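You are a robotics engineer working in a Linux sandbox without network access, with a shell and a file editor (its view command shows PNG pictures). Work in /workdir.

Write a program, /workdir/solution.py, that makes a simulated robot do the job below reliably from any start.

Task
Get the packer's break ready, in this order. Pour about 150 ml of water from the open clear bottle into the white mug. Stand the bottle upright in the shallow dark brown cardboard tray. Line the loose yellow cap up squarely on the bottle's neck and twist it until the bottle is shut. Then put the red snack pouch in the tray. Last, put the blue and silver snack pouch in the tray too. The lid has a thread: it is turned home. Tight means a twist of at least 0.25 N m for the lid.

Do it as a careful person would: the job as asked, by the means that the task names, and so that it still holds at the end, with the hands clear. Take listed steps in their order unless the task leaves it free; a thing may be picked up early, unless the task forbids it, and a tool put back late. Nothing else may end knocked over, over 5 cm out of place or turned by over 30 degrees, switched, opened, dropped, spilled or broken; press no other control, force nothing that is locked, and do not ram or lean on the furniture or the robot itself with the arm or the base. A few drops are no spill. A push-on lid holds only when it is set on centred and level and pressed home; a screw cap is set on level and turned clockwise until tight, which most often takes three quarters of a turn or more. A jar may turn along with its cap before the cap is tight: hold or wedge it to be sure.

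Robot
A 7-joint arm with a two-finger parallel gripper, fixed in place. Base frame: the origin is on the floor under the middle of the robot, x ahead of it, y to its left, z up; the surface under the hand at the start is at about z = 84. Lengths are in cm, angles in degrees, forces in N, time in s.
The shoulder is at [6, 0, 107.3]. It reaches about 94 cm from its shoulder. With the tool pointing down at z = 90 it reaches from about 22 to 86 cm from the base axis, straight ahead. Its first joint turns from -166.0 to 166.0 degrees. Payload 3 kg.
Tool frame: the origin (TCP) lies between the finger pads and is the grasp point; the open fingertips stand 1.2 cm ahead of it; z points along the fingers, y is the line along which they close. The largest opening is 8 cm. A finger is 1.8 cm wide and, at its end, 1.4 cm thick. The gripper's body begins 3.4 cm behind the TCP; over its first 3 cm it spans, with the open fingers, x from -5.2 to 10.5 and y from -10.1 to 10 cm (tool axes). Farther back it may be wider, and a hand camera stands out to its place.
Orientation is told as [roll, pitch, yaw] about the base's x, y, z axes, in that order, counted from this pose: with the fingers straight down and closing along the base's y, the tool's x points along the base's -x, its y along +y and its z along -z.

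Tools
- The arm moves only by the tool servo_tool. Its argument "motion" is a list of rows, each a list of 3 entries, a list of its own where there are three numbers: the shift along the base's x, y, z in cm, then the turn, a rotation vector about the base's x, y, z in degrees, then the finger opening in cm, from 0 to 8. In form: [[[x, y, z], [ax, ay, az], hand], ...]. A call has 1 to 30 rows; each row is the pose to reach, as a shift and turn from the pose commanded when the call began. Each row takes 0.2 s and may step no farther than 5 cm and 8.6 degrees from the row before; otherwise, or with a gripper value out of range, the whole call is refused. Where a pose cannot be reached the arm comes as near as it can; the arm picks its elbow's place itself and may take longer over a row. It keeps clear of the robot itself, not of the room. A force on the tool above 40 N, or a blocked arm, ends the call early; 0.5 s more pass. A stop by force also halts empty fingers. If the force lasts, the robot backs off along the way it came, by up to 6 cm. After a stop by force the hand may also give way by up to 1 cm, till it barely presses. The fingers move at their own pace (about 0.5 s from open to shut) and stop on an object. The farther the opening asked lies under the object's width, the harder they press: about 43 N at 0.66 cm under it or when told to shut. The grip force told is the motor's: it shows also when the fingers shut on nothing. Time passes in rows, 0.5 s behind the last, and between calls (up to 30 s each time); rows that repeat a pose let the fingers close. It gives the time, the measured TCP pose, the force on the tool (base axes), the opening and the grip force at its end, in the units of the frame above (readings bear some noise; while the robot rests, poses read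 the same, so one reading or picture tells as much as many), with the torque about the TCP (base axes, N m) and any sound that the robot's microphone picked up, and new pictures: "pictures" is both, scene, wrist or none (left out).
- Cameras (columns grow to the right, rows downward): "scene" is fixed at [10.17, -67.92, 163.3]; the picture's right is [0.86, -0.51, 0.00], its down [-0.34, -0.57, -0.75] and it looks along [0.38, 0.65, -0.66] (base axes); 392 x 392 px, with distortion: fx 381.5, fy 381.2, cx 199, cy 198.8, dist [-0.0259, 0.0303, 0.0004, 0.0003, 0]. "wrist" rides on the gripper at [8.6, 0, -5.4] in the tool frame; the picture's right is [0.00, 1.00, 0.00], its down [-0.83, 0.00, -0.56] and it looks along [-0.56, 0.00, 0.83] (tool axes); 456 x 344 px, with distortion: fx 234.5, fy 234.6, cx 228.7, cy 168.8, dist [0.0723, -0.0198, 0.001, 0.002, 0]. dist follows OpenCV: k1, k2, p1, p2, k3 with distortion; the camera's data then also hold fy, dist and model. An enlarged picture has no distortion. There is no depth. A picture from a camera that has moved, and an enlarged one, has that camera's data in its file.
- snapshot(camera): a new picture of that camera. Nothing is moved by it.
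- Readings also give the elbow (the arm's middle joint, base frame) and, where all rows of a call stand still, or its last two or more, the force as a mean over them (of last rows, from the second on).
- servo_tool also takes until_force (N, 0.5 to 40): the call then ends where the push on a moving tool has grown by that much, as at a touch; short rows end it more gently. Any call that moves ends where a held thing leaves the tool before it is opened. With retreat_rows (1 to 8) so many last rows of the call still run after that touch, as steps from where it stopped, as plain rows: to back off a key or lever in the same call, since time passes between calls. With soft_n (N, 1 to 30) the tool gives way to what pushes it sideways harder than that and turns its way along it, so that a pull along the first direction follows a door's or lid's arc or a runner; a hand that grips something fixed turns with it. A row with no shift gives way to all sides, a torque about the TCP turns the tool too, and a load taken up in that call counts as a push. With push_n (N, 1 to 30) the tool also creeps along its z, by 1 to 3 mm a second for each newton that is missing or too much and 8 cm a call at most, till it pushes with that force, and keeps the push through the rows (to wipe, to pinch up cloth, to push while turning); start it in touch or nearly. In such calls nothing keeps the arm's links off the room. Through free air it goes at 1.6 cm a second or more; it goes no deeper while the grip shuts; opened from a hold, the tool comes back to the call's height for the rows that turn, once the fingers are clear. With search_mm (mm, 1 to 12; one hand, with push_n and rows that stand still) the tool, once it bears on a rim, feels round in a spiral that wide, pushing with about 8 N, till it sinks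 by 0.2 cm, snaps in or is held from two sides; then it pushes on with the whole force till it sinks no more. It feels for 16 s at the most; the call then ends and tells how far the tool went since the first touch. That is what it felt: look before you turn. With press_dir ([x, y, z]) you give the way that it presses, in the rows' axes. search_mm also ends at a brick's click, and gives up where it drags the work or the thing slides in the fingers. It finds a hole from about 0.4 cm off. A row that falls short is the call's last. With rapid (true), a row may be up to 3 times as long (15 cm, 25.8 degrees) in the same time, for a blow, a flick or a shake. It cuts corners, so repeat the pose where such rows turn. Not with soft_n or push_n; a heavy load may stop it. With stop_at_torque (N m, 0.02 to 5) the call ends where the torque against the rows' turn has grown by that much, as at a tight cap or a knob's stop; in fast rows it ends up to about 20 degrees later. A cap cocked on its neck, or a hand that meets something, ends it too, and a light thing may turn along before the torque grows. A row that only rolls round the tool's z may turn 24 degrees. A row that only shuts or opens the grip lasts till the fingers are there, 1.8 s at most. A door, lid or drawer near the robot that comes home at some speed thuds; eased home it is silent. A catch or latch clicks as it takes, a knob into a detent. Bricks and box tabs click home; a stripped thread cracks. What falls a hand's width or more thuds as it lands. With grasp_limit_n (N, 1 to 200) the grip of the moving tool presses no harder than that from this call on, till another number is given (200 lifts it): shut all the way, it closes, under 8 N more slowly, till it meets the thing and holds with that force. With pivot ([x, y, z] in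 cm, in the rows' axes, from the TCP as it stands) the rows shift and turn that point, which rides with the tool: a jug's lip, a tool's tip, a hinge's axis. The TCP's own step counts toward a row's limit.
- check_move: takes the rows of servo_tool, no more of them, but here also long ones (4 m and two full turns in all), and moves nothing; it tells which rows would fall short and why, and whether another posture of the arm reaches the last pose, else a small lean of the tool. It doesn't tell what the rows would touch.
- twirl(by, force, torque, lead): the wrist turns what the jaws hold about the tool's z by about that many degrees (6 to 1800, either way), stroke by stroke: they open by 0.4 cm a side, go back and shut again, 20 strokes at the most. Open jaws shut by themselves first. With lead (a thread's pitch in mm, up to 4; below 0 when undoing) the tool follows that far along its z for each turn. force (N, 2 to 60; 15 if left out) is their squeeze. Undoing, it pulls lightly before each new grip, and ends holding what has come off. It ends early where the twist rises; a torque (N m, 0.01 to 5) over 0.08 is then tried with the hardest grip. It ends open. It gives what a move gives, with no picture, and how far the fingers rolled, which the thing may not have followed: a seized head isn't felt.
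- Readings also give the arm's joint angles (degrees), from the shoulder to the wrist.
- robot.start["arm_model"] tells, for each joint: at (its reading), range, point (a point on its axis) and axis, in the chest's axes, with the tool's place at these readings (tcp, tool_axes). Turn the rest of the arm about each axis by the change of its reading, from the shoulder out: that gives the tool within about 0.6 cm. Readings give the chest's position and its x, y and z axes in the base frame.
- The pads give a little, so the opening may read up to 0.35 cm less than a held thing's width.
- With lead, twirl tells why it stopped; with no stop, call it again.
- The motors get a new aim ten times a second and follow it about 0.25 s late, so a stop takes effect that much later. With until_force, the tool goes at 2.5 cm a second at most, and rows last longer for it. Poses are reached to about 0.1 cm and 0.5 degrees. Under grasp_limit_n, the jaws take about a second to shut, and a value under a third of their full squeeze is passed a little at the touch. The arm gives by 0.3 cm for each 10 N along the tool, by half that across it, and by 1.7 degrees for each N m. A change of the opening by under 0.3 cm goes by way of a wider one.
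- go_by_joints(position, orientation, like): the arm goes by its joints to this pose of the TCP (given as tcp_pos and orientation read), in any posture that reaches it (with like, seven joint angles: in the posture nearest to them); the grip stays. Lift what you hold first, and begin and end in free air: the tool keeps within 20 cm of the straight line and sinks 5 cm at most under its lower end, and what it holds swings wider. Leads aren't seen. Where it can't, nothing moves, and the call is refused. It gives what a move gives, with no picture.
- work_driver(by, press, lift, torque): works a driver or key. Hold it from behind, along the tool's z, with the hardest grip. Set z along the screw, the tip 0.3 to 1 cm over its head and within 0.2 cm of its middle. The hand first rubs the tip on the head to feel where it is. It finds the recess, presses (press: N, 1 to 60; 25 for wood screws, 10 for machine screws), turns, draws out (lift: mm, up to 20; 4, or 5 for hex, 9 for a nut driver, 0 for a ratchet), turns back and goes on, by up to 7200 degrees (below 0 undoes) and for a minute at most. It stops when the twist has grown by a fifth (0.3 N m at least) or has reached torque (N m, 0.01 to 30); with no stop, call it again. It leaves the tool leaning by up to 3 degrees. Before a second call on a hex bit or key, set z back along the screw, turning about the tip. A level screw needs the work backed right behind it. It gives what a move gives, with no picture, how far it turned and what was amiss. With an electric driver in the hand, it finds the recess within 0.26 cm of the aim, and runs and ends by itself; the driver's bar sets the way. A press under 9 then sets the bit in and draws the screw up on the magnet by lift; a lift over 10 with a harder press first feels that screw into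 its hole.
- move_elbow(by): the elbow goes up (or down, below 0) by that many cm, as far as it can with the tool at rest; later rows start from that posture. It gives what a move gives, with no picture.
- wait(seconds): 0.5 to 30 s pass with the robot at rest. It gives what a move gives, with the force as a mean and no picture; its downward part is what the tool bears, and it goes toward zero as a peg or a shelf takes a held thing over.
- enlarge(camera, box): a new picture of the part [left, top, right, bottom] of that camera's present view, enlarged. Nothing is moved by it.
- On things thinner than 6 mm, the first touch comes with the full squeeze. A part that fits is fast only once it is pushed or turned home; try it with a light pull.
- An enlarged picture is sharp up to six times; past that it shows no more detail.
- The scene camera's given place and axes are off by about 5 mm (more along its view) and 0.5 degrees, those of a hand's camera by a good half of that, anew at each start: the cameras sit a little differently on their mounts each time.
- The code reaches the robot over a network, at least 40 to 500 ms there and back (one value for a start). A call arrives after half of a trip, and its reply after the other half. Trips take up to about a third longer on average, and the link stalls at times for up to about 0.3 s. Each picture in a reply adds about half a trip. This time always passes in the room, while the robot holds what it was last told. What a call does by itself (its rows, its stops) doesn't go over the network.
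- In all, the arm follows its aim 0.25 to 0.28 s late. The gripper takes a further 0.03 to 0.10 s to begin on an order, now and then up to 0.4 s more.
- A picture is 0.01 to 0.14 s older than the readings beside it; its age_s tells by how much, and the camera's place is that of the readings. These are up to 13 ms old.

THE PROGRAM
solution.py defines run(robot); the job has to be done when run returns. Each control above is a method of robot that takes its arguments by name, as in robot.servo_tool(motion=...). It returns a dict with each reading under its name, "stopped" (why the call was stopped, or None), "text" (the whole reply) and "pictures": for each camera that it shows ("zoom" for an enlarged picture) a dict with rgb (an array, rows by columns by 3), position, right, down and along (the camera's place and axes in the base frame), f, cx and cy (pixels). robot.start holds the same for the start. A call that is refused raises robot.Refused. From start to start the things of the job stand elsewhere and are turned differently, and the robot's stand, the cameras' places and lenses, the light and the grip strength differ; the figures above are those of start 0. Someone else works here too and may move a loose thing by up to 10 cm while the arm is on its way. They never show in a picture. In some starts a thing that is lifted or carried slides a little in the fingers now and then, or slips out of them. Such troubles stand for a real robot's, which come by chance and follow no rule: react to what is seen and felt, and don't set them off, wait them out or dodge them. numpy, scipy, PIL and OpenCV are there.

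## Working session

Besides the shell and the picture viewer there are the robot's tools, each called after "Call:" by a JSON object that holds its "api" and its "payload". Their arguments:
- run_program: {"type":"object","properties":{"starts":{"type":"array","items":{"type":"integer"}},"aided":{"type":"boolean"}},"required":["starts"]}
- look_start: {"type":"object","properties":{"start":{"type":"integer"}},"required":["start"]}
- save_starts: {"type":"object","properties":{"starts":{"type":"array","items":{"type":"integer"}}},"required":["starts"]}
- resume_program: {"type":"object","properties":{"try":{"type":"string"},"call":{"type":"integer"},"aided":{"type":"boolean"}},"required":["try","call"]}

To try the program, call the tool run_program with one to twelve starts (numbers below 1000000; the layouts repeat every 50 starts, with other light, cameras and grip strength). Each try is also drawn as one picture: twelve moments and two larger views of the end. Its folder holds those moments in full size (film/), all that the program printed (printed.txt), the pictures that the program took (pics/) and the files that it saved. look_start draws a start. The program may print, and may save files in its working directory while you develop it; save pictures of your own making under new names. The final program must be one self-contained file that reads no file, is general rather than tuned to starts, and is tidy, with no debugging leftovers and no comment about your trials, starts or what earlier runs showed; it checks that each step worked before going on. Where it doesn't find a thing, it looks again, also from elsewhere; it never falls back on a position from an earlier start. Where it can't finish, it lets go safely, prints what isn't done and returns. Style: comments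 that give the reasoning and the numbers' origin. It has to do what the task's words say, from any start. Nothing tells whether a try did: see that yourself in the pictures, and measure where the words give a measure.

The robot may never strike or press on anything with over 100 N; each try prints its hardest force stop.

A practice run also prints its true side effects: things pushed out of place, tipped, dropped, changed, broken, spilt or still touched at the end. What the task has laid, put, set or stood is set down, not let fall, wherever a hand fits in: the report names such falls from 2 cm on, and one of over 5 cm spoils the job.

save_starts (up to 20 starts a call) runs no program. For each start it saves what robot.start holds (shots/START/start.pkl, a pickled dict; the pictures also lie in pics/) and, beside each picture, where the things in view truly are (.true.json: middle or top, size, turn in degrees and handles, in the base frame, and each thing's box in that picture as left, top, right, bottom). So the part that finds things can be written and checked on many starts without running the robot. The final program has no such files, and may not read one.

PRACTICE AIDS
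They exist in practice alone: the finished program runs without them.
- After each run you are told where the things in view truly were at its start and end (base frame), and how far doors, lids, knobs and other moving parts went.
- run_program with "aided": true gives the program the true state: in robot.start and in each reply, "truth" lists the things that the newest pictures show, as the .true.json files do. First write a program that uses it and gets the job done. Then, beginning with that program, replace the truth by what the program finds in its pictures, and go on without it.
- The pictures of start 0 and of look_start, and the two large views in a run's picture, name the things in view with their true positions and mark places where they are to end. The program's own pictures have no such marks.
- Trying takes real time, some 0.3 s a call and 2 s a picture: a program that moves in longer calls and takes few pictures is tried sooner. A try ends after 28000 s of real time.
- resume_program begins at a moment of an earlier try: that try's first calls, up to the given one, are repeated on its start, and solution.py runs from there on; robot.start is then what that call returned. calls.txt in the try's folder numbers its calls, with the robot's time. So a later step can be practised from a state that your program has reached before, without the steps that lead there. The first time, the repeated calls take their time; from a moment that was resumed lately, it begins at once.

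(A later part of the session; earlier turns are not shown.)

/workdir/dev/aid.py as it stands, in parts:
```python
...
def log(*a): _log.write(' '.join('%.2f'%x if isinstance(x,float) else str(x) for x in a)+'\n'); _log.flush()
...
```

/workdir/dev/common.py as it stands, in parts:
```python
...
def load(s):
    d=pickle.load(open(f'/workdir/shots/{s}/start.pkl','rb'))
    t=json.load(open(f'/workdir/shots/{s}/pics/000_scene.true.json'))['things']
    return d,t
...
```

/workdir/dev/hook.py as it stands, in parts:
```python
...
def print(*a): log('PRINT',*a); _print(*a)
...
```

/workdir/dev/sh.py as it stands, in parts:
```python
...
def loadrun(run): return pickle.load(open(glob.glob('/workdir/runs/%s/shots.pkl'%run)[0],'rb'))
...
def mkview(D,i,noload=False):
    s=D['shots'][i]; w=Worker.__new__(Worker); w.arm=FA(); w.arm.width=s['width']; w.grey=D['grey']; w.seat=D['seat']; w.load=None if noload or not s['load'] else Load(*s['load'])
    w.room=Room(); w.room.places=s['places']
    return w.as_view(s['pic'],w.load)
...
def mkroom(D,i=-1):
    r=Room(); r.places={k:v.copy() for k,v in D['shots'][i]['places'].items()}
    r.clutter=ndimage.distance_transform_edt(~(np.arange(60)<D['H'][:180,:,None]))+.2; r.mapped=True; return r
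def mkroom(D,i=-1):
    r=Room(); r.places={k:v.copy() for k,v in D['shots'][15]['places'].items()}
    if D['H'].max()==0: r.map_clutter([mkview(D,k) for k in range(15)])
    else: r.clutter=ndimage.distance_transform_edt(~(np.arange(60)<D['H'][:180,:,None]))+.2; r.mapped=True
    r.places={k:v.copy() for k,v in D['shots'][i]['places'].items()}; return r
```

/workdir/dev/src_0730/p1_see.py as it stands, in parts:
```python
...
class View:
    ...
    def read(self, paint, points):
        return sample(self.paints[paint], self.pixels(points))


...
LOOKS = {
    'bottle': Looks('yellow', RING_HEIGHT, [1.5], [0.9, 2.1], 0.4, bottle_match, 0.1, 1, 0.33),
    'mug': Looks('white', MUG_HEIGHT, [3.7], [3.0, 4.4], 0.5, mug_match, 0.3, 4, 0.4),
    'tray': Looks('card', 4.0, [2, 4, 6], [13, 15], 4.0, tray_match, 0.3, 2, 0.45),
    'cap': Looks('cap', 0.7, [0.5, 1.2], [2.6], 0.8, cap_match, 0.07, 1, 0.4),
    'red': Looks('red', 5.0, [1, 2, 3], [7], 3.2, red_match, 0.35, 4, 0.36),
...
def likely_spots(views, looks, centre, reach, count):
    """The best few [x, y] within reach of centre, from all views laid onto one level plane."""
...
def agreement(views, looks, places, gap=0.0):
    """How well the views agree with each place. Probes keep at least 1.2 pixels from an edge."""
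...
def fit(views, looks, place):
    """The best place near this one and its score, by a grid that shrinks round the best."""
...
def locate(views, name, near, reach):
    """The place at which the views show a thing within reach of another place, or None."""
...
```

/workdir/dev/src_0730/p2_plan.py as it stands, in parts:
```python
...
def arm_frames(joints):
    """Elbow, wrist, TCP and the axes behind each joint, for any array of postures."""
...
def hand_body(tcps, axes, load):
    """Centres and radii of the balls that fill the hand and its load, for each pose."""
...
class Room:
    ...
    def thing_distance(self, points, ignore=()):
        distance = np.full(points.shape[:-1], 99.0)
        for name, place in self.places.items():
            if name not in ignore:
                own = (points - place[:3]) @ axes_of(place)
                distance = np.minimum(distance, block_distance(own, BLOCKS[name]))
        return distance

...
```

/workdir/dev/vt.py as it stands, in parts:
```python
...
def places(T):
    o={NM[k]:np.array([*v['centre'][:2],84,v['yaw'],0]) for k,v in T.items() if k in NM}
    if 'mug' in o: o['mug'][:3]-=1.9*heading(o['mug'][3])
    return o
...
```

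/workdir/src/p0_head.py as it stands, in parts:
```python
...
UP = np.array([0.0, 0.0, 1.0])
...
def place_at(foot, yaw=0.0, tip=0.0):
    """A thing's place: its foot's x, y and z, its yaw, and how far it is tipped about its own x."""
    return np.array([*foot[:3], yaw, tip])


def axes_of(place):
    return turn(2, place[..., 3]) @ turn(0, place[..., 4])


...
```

```bash
cd /workdir/dev; cat > t54.py <<'E'
from sh import *
D=loadrun('039_start423')
for i in list(range(78,104)):
    T=D['shots'][i]['T']; print(i,T['mug']['centre'],T['mug']['yaw'],T['mug']['tilt'],'| blue',T['blue']['centre'],T['blue']['tilt'])
E
python3 t54.py; python3 sh.py 039_start423 3 - 91 92 93 94 95 96;  grep -n "" ../runs/039_start620/log.txt | sed -e 's/  */ /g' | cut -c1-190 | awk '/stow\(red\)/{f=1} f' | head -90
```

```text
78 [48.8, 8.5, 88.7] -55.0 0 | blue [55.8, 16.0, 89.5] 0
79 [48.8, 8.5, 88.7] -55.0 0 | blue [55.8, 16.0, 89.5] 0
80 [48.8, 8.5, 88.7] -55.0 0 | blue [55.8, 16.0, 89.5] 0
81 [48.8, 8.5, 88.7] -55.0 0 | blue [55.8, 16.0, 89.5] 0
82 [48.8, 8.5, 88.7] -55.0 0 | blue [55.8, 16.0, 89.5] 0
83 [48.8, 8.5, 88.7] -55.0 0 | blue [55.8, 16.0, 89.5] 0
84 [48.8, 8.5, 88.7] -55.0 0 | blue [49.6, 47.4, 107.8] 5
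85 [48.8, 8.5, 88.7] -55.0 0 | blue [65.5, 13.9, 85.9] 103
86 [48.8, 8.5, 88.7] -55.0 0 | blue [65.5, 13.9, 85.9] 103
87 [48.8, 8.5, 88.7] -55.0 0 | blue [65.5, 13.9, 85.9] 103
88 [48.8, 8.5, 88.7] -55.0 0 | blue [65.5, 13.9, 85.9] 103
89 [48.8, 8.5, 88.7] -55.0 0 | blue [65.5, 13.9, 85.9] 103
90 [48.8, 8.5, 88.7] -55.0 0 | blue [65.5, 13.9, 85.9] 103
91 [48.8, 8.5, 88.7] -55.0 0 | blue [65.5, 13.9, 85.9] 103
92 [48.8, 8.5, 88.7] -55.0 0 | blue [65.5, 13.9, 85.9] 103
93 [48.8, 8.5, 88.7] -55.0 0 | blue [65.5, 13.9, 85.9] 103
94 [48.8, 8.5, 88.7] -55.0 0 | blue [65.5, 13.9, 85.9] 103
95 [44.7, 10.2, 88.7] -12.0 0 | blue [53.5, 21.3, 85.9] 103
96 [44.7, 10.2, 88.7] -12.0 0 | blue [53.5, 21.3, 85.9] 103
97 [44.7, 10.2, 88.7] -12.0 0 | blue [53.5, 21.3, 85.9] 103
98 [44.7, 10.2, 88.7] -12.0 0 | blue [53.5, 21.3, 85.9] 103
99 [44.7, 10.2, 88.7] -12.0 0 | blue [48.6, 47.7, 107.4] 13
100 [44.7, 10.2, 88.7] -12.0 0 | blue [55.6, 48.0, 89.9] 0
101 [44.7, 10.2, 88.7] -12.0 0 | blue [55.6, 48.0, 89.9] 0
102 [44.7, 10.2, 88.7] -12.0 0 | blue [55.6, 48.0, 89.9] 0
103 [44.7, 10.2, 88.7] -12.0 0 | blue [55.6, 48.0, 89.9] 0
92: 559 stow(red) -> None cpu78
93:~~ 566 go([308]) -> Plan(1.0 None q[ 70 -36 -30 156 -77 67 -66]) 
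94:<blu 0.69 #83> 568 inspect(blue) -> False [ 48.02 13.41 84. 288.37 0. ] ERR 0.02 -0.19 -5 cpu9
95:~~ 603 go([43]) -> Plan(15.6 [ 6.41 -1.16 -0. ] q[ 64 26 -9 89 -42 25 -121]) 
96:<0.55 #84> 605 still_there(cap) -> True [ 56.79 68.68 104.69 0. 0. ] ERR 0.29 -0.12 0 
97:~ 620 go([57]) -> Plan(1.3 None q[ 49 33 4 71 -36 33 -135]) 
98:<cap 0.63 #86> 622 inspect(bottle) -> False [63.1 67.72 84.4 0. 0. ] ERR 0.10 -0.08 0 
99:~ 626 go([86]) -> Plan(3.9 None q[ 74 30 -30 95 -97 9 -62]) 
100:<tra 0.68 #88> 628 inspect(tray) -> False [62.78 65.03 84. -7.23 0. ] ERR 0.18 -0.17 0 
101: 628 make_room(blue) -> True cpu4
102:~~ 654 go([210]) -> Plan(25.4 (blue:-100/20,0) q[ 111 -42 -77 114 -29 96 -142]) 
103:<0.96 #89><0.76 #89> 656 still_there(blue) -> True [ 48.2 13.28 84. 285.43 0. ] ERR 0.20 -0.32 -8 
104:<0.78 #90><0.76 #90> 659 still_there(blue) -> True [ 48.08 13.3 84. 286.91 0. ] ERR 0.08 -0.30 -7 
105: 668 lift() -> None w5.38 sq43 foot[48.2 13.36 95.98] blue[48.3, 13.5, 101.6] y-64 t1 
106:~~ 676 go([100]) -> Plan(12.1 (blue:-100/20,[ 55.83 62.69 84.4 157.77 0. ],0) q[ 55 39 -6 64 8 57 -10]) 
107: 676 still_there(cap) -> True [ 63.1 67.72 104.69 0. 0. ] ERR 0.10 -0.08 0 
108: 680 set_down(10) -> 89.10 w4.82 sq37 foot[55.91 62.71 89.1 ] blue[55.4, 61.8, 95.1] y177 t17 
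109:PRINT Trouble: the pouch did not come down on the floor of the tray
110:~~ 691 go([176]) -> Plan(0.5 -150.00 q[ 33 -19 -20 135 15 65 -103]) 
111: 698 set_down(13.97) -> 84.05 w4.55 sq40 foot[48.04 13.23 84.05] blue[48.6, 11.9, 90.2] y-126 t28 
112: 702 put_aside(f) -> None 
113: 702 let_go() -> None 
114:~~ 708 go([86]) -> Plan(3.3 None q[ 73 29 -29 95 -98 9 -62]) 
115:<tra 0.69 #93> 710 inspect(tray) -> False [62.81 65.13 84. -7.6 0. ] ERR 0.21 -0.07 0 
116:~ 714 go([57]) -> Plan(1.2 None q[ 62 40 -10 59 -34 46 -123]) 
117:<cap 0.65 #95> 716 inspect(bottle) -> False [63.09 67.58 84.4 0. 0. ] ERR 0.09 -0.22 0 
118:~~ 720 go([63]) -> Plan(1.0 None q[ 36 38 8 89 -24 3 -161]) 
119:<red 0.73 #97> 722 inspect(red) -> False [ 67.56 61.47 84.4 164.31 0. ] ERR -0.14 -0.13 2 cpu4
120: 722 stow(red) -> None cpu4
121:~~ 733 go([307]) -> Plan(1.0 None q[ 70 -36 -30 156 -77 67 -66]) 
122:<blu 0.64 #99>~~ 749 go([226]) -> Plan(0.2 None q[ 66 6 -69 130 45 86 36]) 
123:<blu 0.43 #101> 751 inspect(blue) -> True [45.41 18.62 86.3 29.35 90. ] ERR -2.39 5.22 177 tilt90 cpu6
124: 751 inspect(blue) -> True [45.41 18.62 86.3 29.35 90. ] ERR -2.39 5.22 177 tilt90 cpu14
125: 751 make_room(blue) -> False 
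126:~ 777 go([275]) -> Plan(24.1 (blue:90/70,0) q[ 37 -11 -30 134 14 64 -119]) 
127:<0.41 #102> 778 still_there(blue) -> False [45.41 18.62 86.3 29.35 90. ] ERR -2.39 5.22 177 tilt90 
128:~ POSTURE 784.40 [-25. 9. 19. 122. 36. 85. 39.] [-19. 8. 12. 122. 37. 85. 39.] None
129: 785 go([267]) -> Plan(0.0 None q[-25 9 19 122 36 85 39]) 
130:<blu 0.58 #104>~ 798 go([223]) -> Plan(0.2 None q[-68 -13 64 139 58 81 40]) 
131:<blu 0.72 #106> 800 inspect(blue) -> False [ 50.79 8.43 86.3 211.44 90. ] ERR 2.99 -4.97 0 tilt90 cpu9
132: 800 inspect(blue) -> True [ 50.79 8.43 86.3 211.44 90. ] ERR 2.99 -4.97 0 tilt90 cpu16
133: 800 go([0]) -> None 
134:~ 811 go([228]) -> Plan(0.2 None q[-69 -12 65 139 57 81 40]) 
135:<blu 0.44 #108>~ 825 go([262]) -> Plan(0.0 None q[-23 9 17 122 36 85 39]) 
136:<blu 0.57 #110> 826 inspect(blue) -> True [ 50.75 8.61 86.3 211.49 90. ] ERR 2.95 -4.79 0 tilt90 cpu8
137: 826 inspect(blue) -> True [ 50.75 8.61 86.3 211.49 90. ] ERR 2.95 -4.79 0 tilt90 cpu16
138: 826 go([0]) -> None 
139:~ 838 go([223]) -> Plan(0.2 None q[-68 -13 64 139 58 81 40]) 
140:<blu 0.72 #112> 839 inspect(blue) -> False [ 50.86 8.45 86.3 211.64 90. ] ERR 3.06 -4.95 0 tilt90 cpu10
141:PRINT Trouble: no clear way to the blue
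142: 852 let_go() -> None 
143:~~~~ 863 go([86]) -> Plan(3.8 None q[ 16 32 35 94 -127 11 -68]) 
144:<tra 0.72 #114> 865 inspect(tray) -> False [62.68 65.16 84. -6.3 0. ] ERR 0.08 -0.04 0 
145:~~ 872 go([57]) -> Plan(1.2 None q[ 62 39 -11 60 -34 46 -123]) 
146:<cap 0.65 #116> 873 inspect(bottle) -> False [63.11 67.65 84.4 0. 0. ] ERR 0.11 -0.15 0 
147:~~ POSTURE 877.00 [ 36. 38. 8. 90. -25. 3. -161.] [ 33. 38. 11. 89. -31. 3. -156.] None
148: 878 go([67]) -> Plan(0.9 None q[ 36 38 8 90 -25 3 -161]) 
149:<red 0.74 #118> 880 inspect(red) -> False [ 67.58 61.44 84.4 163.16 0. ] ERR -0.12 -0.16 1 cpu6
150: 880 stow(red) -> None cpu6
151:~~~ 896 go([223]) -> Plan(0.2 None q[-69 -12 65 139 58 81 40]) 
152:<blu 0.44 #120>~ 910 go([265]) -> Plan(0.0 None q[-23 9 17 121 36 85 39]) 
153:<blu 0.58 #122> 911 inspect(blue) -> True [ 50.79 8.59 86.3 211.96 90. ] ERR 2.99 -4.81 0 tilt90 cpu8
154: 911 inspect(blue) -> True [ 50.79 8.59 86.3 211.96 90. ] ERR 2.99 -4.81 0 tilt90 cpu17
155:~ 922 go([96]) -> Plan(118.3 [ 4.62 5.26 -0. ] q[-24 -13 23 151 50 56 54]) 
156: STOP 935.40 [46.29 11.59 90.43] stopped in row 3: the force on the tool passed its limit at 40 N (the readings are from after the stop); the commanded pose is now the measured one
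157:~ 942 go([173]) -> Plan(0.5 None q[-49 -9 54 141 69 64 51]) 
158:<blu 0.69 #124>~ 954 go([219]) -> Plan(0.2 None q[-71 -13 67 139 58 82 40]) 
159:<blu 0.43 #126> 956 inspect(blue) -> True [44.84 18.36 86.3 38. 90. ] ERR -3.16 4.76 -173 tilt90 cpu8
160: 956 inspect(blue) -> True [44.84 18.36 86.3 38. 90. ] ERR -3.16 4.76 -173 tilt90 cpu17
161: 956 push(blue,[144]) -> None cpu17
162: 956 drag_clear(blue) -> None cpu17
163: 956 make_room(blue) -> False 
164:~~ 992 go([315]) -> Plan(24.4 (blue:90/70,0) q[ 6 -7 1 131 18 68 -130]) 
165:<0.36 #127><0.37 #127> 993 still_there(blue) -> True [44.7 18.33 86.3 38.73 90. ] ERR -3.30 4.73 -173 tilt90 
166:<0.38 #128><0.34 #128> 997 still_there(blue) -> True [45.09 18.48 86.3 34.31 90. ] ERR -2.91 4.88 -177 tilt90 
167: STOP 1005.50 [49.08 12.28 95.29] stopped in row 7: the held thing left the tool; the commanded pose is now the measured one
168:PRINT Trouble: the blue is not in the fingers
169: 1010 let_go() -> None 
170:~~ 1016 go([86]) -> Plan(3.9 None q[ 74 30 -30 95 -98 9 -62]) 
171:<tra 0.70 #130> 1018 inspect(tray) -> False [62.82 65.06 84. -8.04 0. ] ERR 0.22 -0.14 -1 
172:~ 1022 go([57]) -> Plan(1.2 None q[ 62 39 -11 60 -34 46 -123]) 
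173:<cap 0.62 #132> 1024 inspect(bottle) -> False [63.06 67.71 84.4 0. 0. ] ERR 0.06 -0.09 0 
174:~~ 1029 go([67]) -> Plan(0.9 None q[ 36 38 8 90 -25 3 -161]) 
175:<red 0.74 #134> 1031 inspect(red) -> False [ 67.58 61.48 84.4 163.84 0. ] ERR -0.12 -0.12 1 cpu6
176: 1031 stow(red) -> None cpu6
177:~~ 1042 go([310]) -> Plan(0.9 None q[ 74 -38 -36 156 -80 69 -66]) 
178:<blu 0.64 #136>~~ 1057 go([217]) -> Plan(0.1 None q[-12 3 11 129 41 82 40]) 
179:<blu 0.44 #138> 1059 inspect(blue) -> True [46.58 18.5 86.3 26.58 90. ] ERR -2.12 5.40 177 tilt90 cpu5
180: 1059 inspect(blue) -> True [46.58 18.5 86.3 26.58 90. ] ERR -2.12 5.40 177 tilt90 cpu13
181:~ 1068 go([87]) -> Plan(120.1 [ 4.66 5.22 -0. ] q[ 59 -18 -67 150 44 53 53]) 
```

View /workdir/dev/t.png

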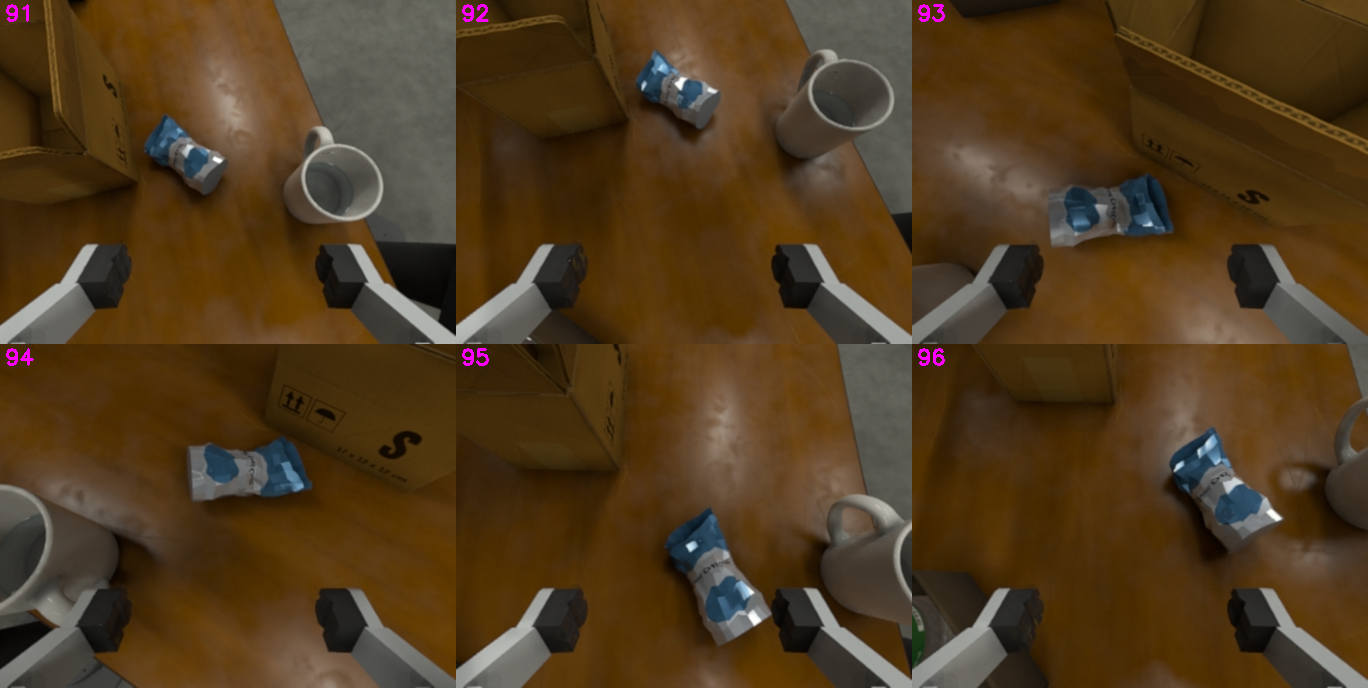

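```bash
cd /workdir/dev; cat > t54.py <<'E'
from sh import *
D=loadrun('039_start423')
r=mkroom(D,95); r.places['blue']=np.array([59.94,14.96,86.3,83.12,90.])
q=np.array([-33,8,57,135,-87,44,-57.]); _,_,tcp,fr=arm_frames(q); ax=fr[6]
p=tcp+8*ax[:,2]*[1,1,0]-8*UP; print(p, ax[:,2])
for s in np.linspace(0,1,8):
    c,rad=hand_body((p+s*np.array([-11.48,8.01,0]))[None],ax[None],None)
    print('%.2f'%s,(r.thing_distance(c,ignore=['blue'])-rad).min().round(2),(r.thing_distance(c-1.5*UP,ignore=['blue'])-rad).min().round(2))
D=loadrun('039_start620')
for i in (101,108,120,126,138):
    v=[mkview(D,i-1),mkview(D,i)]; L=LOOKS['blue']
    pl=locate(v,'blue',D['shots'][i]['places']['blue'],13); print(i,pl,agreement(v,L,pl[None]),likely_spots(v,L,np.array([*pl[:2],84]),13,3).tolist(),D['shots'][i]['T']['blue']['centre'])
    for tip in (90,-90):
        g=place_at(pl[:3]+11*axes_of(pl)[:,2]*[1,1,0],pl[3]+180*(tip*pl[4]>0),tip); print('   ',fit(v,L,g))
E
python3 t54.py; python3 sh.py 039_start620 3 - 100 101 105 106 125 126
```

```text
[64.6  12.78 89.31] [ 0.65 -0.39 -0.65]
0.00 1.08 0.85
0.14 -0.43 -0.57
0.29 -1.56 -1.82
0.43 -2.06 -2.5
0.57 -2.48 -2.48
0.71 -2.23 -2.23
0.86 -1.12 -1.12
1.00 0.43 0.43
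101 [45.41 18.62 86.3  29.35 90.  ] [0.43] [[48.91288821247448, 10.118936793092317]] [47.8, 13.4, 86.5]
    (array([ 50.78,   8.38,  86.3 , 211.31,  90.  ]), np.float64(0.7313371300697327))
    (array([ 51.04,   9.13,  86.3 ,  34.15, -90.  ]), np.float64(0.478657066822052))
108 [44.58 18.06 86.3  37.81 90.  ] [0.44] [[47.83434210781321, 9.80807711281685]] [47.8, 13.4, 86.5]
    (array([ 50.79,   8.42,  86.3 , 211.38,  90.  ]), np.float64(0.7230444550514221))
    (array([ 51.2 ,   8.86,  86.3 ,  34.02, -90.  ]), np.float64(0.491140216588974))
120 [44.59 17.99 86.3  37.98 90.  ] [0.44] [[47.842297501947456, 9.739740908989791]] [47.8, 13.4, 86.5]
    (array([ 50.8 ,   8.45,  86.3 , 211.55,  90.  ]), np.float64(0.7264631986618042))
    (array([ 51.55,   9.12,  86.3 ,  37.44, -90.  ]), np.float64(0.49362778663635254))
126 [44.84 18.36 86.3  38.   90.  ] [0.43] [[48.09000656779947, 10.106292449074548], [46.84000656779947, 14.856292449074548]] [48.0, 13.6, 86.5]
    (array([ 51.09,   8.71,  86.3 , 211.73,  90.  ]), np.float64(0.7225497961044312))
    (array([ 51.36,   9.34,  86.3 ,  34.21, -90.  ]), np.float64(0.4852948784828186))
138 [46.58 18.5  86.3  26.58 90.  ] [0.44] [[49.57917966227524, 9.750755412419856]] [48.7, 13.1, 86.5]
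    (array([ 51.49,   8.01,  86.3 , 208.8 ,  90.  ]), np.float64(0.7258954048156738))
    (array([ 51.94,   8.46,  86.3 ,  32.46, -90.  ]), np.float64(0.4808000326156616))
```

View /workdir/dev/t.png

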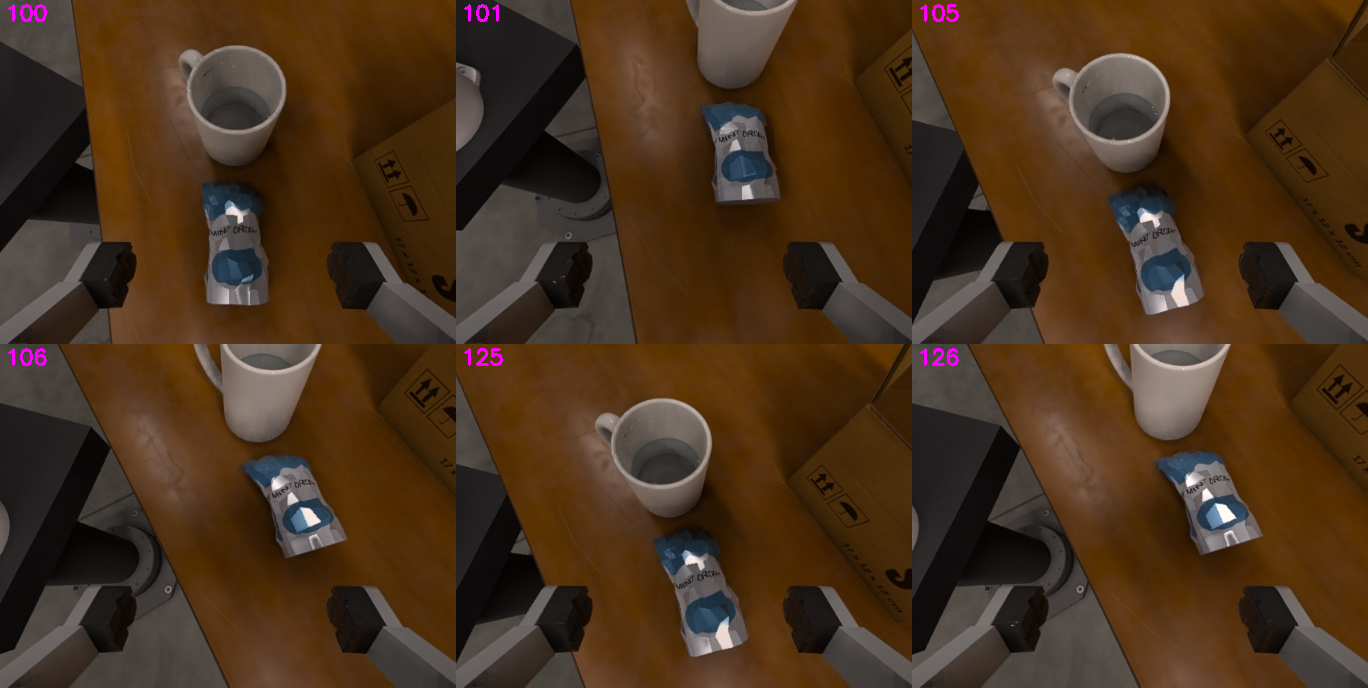

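```bash
cd /workdir; grep -h -o -E "(inspect\((mug|tray|bottle|cap|red|blue)\) -> True|still_there\(\w+\) -> False)" runs/0[23][0-9]_*/log.txt | sort | uniq -c; for f in runs/03[1-9]_*/log.txt; do grep -E "inspect\((mug|tray|bottle|cap|red|blue)\) -> True|still_there\(\w+\) -> False" $f | grep -v tilt | head -3 | sed -e 's/  */ /g' -e "s#^#$(echo $f | cut -d/ -f2) #" | cut -c1-140; done
```

```text
     70 inspect(blue) -> True
     11 inspect(bottle) -> True
     23 inspect(cap) -> True
      4 inspect(mug) -> True
     59 inspect(red) -> True
      6 inspect(tray) -> True
      6 still_there(blue) -> False
      4 still_there(bottle) -> False
     26 still_there(cap) -> False
     14 still_there(red) -> False
031_start132  128 inspect(mug) -> True [ 57.51 -20.07 84. 182.49 0. ] ERR -0.08 -0.07 -3 
031_start132 <blu 0.63 #66> 676 inspect(blue) -> True [76.47 31.57 84.4 79.22 0. ] ERR -0.23 0.17 -4 cpu7
031_start135 <mug 0.67 #21> 119 inspect(mug) -> True [ 25.35 44.12 84. 133.62 0. ] ERR 0.07 0.26 79 
031_start135 <0.00 #30> 318 still_there(cap) -> False [ 4.44 43.61 84. 13.84 0. ] ERR 3.04 -7.29 0 
031_start135  330 inspect(cap) -> True [ 1.21 50.83 84. 0. 0. ] ERR -0.19 -0.07 0 
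031_start204  129 inspect(mug) -> True [43.08 32.32 84. 12.19 0. ] ERR 0.05 0.02 -39 
031_start204 <blu 0.60 #62> 675 inspect(blue) -> True [ 49.82 51.14 84.4 238.12 0. ] ERR -0.08 -0.46 -9 cpu7
031_start217  123 inspect(mug) -> True [ 61.69 14.46 84. 236.35 0. ] ERR 0.31 -0.27 -165 
031_start217 <cap 0.57 #50> 517 inspect(bottle) -> True [66.99 35.87 84.4 0. 0. ] ERR 0.09 -0.23 0 
033_start204 <red 0.54 #7> 746 inspect(red) -> True [28.82 36.2 84. 61.72 0. ] ERR 0.02 0.10 -1 cpu5
034_start204 <red 0.70 #30> 980 inspect(red) -> True [ 54.88 53.02 84.4 116.51 0. ] ERR -0.52 0.32 -2 cpu5
036_start135 <red 0.58 #96> 1000 inspect(red) -> True [ 62.46 68.07 84.4 294.77 0. ] ERR -0.14 -0.03 1 cpu5
036_start135 <red 0.52 #125> 1206 inspect(red) -> True [ 62.78 67.72 84.4 281.7 0. ] ERR 0.28 -0.38 -11 cpu5
036_start135 <red 0.60 #144> 1366 inspect(red) -> True [ 62.05 68.12 84.4 304.16 0. ] ERR -0.45 0.02 11 cpu5
036_start312 <blu 0.77 #53> 627 inspect(blue) -> True [39.33 23.71 84. 96.87 0. ] ERR -0.07 0.01 -7 cpu5
036_start316  389 inspect(cap) -> True [47.02 59.05 84. 0. 0. ] ERR 0.32 -0.15 0 
036_start320 <red 0.55 #58> 610 inspect(red) -> True [ 61.25 66.13 84.4 263.77 0. ] ERR -0.25 -0.07 -5 cpu6
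036_start338 <0.31 #52> 501 still_there(red) -> False [40.79 65.67 84. 71.02 0. ] ERR -0.01 -0.03 1 
036_start338 <red 0.67 #59> 563 inspect(red) -> True [70.38 42.19 84.4 61.16 0. ] ERR -0.32 -0.01 1 cpu5
037_start422 <red 0.71 #49> 519 inspect(red) -> True [ 79.58 -1.92 84.4 -20.03 0. ] ERR 0.18 0.08 -10 cpu4
037_start423 <red 0.49 #67> 753 inspect(red) -> True [58.56 52.83 84.4 28.07 0. ] ERR -0.04 0.13 -11 
037_start423  1268 inspect(blue) -> True [ 56.23 24.74 84. 124.34 0. ] ERR -0.07 0.04 -5 cpu12
037_start423 <blu 0.82 #142> 1346 inspect(blue) -> True [ 55.57 27.39 84. 133.33 0. ] ERR 0.17 -0.01 3 cpu4
037_start426 <tra 0.75 #111> 1164 inspect(tray) -> True [70.76 46.38 84. 89.32 0. ] ERR 0.06 -0.02 0 
037_start434 <blu 0.49 #60> 613 inspect(blue) -> True [ 82.61 5.4 84.4 199.29 0. ] ERR 0.51 0.20 15 cpu7
038_start502 <red 0.77 #82> 546 inspect(red) -> True [66.73 49.56 84.4 86.9 0. ] ERR -0.17 -0.04 1 cpu4
038_start530  362 inspect(cap) -> True [12.89 44.39 84. 0. 0. ] ERR -0.31 0.09 0 cpu351
039_start607 <bot 1.40 #52> 264 inspect(bottle) -> True [84.65 42.59 84.4 0. 0. ] ERR 0.15 -0.11 0 
039_start609 <blu 0.76 #93> 676 inspect(blue) -> True [55.96 14.92 84. 27.26 0. ] ERR -0.04 0.12 -3 cpu8
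039_start609  871 inspect(blue) -> True [ 51.39 16.29 84. 178.67 0. ] ERR -0.21 -0.01 -5 cpu15
```

```bash
cd /workdir/dev; cat > t55.py <<'E'
import pickle,glob,numpy as np
for f in sorted(glob.glob('/workdir/runs/0*/shots.pkl')):
    try: D=pickle.load(open(f,'rb'))
    except Exception as e: continue
    S=D['shots']; out=[]
    for n in ('mug','tray','bottle','cap','red','blue'):
        prev=None
        for i,s in enumerate(S):
            if s['load'] and s['load'][0]==n: break
            if n in s['T']:
                c=np.array(s['T'][n]['centre'])
                if prev is not None and np.linalg.norm(c-prev)>1.5:
                    if abs(c[2]-prev[2])<.25: out.append('%s#%d by %.1f cam %.0f/%.0f load %s'%(n,i,np.linalg.norm(c-prev),np.linalg.norm(S[i-1]['pic']['position']-prev),np.linalg.norm(s['pic']['position']-prev),s['load'] and s['load'][0]))
                    break
                prev=c
    if out: print(f.split('/')[3],out)
    else: print('.',end='')
E
python3 t55.py
```

```text
....017_start2 ['tray#56 by 4.6 cam 30/31 load None']
........021_start7 ['blue#65 by 36.0 cam 13/43 load None']
.....023_start119 ['red#47 by 3.1 cam 17/33 load None']
023_start121 ['blue#68 by 46.8 cam 13/51 load None']
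.023_start132 ['bottle#18 by 3.4 cam 14/51 load None']
023_start136 ['red#50 by 2.1 cam 17/22 load None']
.....025_start217 ['blue#74 by 43.5 cam 15/48 load None']
....027_start17 ['blue#17 by 2.3 cam 28/51 load None']
028_start127 ['cap#17 by 25.7 cam 59/40 load None']
...029_start127 ['cap#23 by 2.1 cam 25/43 load None']
029_start204 ['mug#27 by 6.3 cam 28/38 load None', 'red#19 by 2.3 cam 23/50 load None']
.029_start217 ['red#19 by 4.3 cam 23/52 load None']
030_start127 ['red#35 by 2.2 cam 23/69 load None']
030_start202 ['red#27 by 2.4 cam 23/76 load None']
......031_start135 ['cap#38 by 2.3 cam 13/65 load None']
.......036_start135 ['blue#103 by 47.3 cam 18/55 load None']
...036_start316 ['cap#33 by 47.2 cam 13/55 load None']
.......037_start426 ['tray#110 by 2.1 cam 22/32 load None']
.........039_start423 ['mug#95 by 4.4 cam 23/28 load None']
...039_start609 ['blue#86 by 2.7 cam 20/54 load None']
..039_start636 ['red#78 by 45.7 cam 18/50 load None']
```

```bash
cd /workdir/dev; cat common.py | head -30; cat > t56.py <<'E'
import pickle,glob,numpy as np,json,re
NM={'water bottle':'bottle','mug':'mug','card tray':'tray','lid':'cap'}
for f in sorted(glob.glob('/workdir/runs/0*/log.txt')):
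    st=int(f.split('start')[1].split('/')[0]); T={}
    for j in glob.glob('/workdir/shots/%d/**/*.true.json'%(st%50),recursive=True):
        J=json.load(open(j)); J=J if isinstance(J,list) else [v for v in J.values() if isinstance(v,list)][0]
        for x in J:
            n=('red' if max(x['size'])>13 else 'blue') if x['name']=='snack pouch' else NM.get(x['name'])
            if n and 'centre' in x: T[n]=x
    out=[]
    for l in open(f).read().splitlines()[:9]:
        m=re.match(r'\s+(\w+) \[(.*?)\] ERR (\S+) (\S+)',l)
        if m and m[1] in T:
            p=np.array(m[2].split(),float)[:2]-[float(m[3]),float(m[4])]; d=np.linalg.norm(p-T[m[1]]['centre'][:2])-1.9*(m[1]=='mug')
            if abs(d)>.5: out.append('%s %.1f'%(m[1],d))
    print(f.split('/')[3],out) if out else print('.',end='')
E
python3 t56.py
```

```text
import pickle,json,numpy as np,cv2
def load(s):
    d=pickle.load(open(f'/workdir/shots/{s}/start.pkl','rb'))
    t=json.load(open(f'/workdir/shots/{s}/pics/000_scene.true.json'))['things']
    return d,t
def truth(s):
    o={}
    for cam in ('scene','wrist'):
        for x in json.load(open(f'/workdir/shots/{s}/pics/000_{cam}.true.json'))['things']:
            n=x['name']
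            if n=='snack pouch': n='red' if x['size'][2]>13 else 'blue'
            o[n]=x
    return o
import glob,os
def pic(f):
    j=json.load(open(f[:-4]+'.json')); d={k:(np.array(v,float) if isinstance(v,list) else v) for k,v in j.items()}
    d['rgb']=cv2.imread(f)[...,::-1].copy(); d['file']=f; return d
def pics(run,cam='wrist'): return [pic(f) for f in sorted(glob.glob(f'/workdir/runs/{run}/pics/*_{cam}.png'))]
..................................................................................................................................
```

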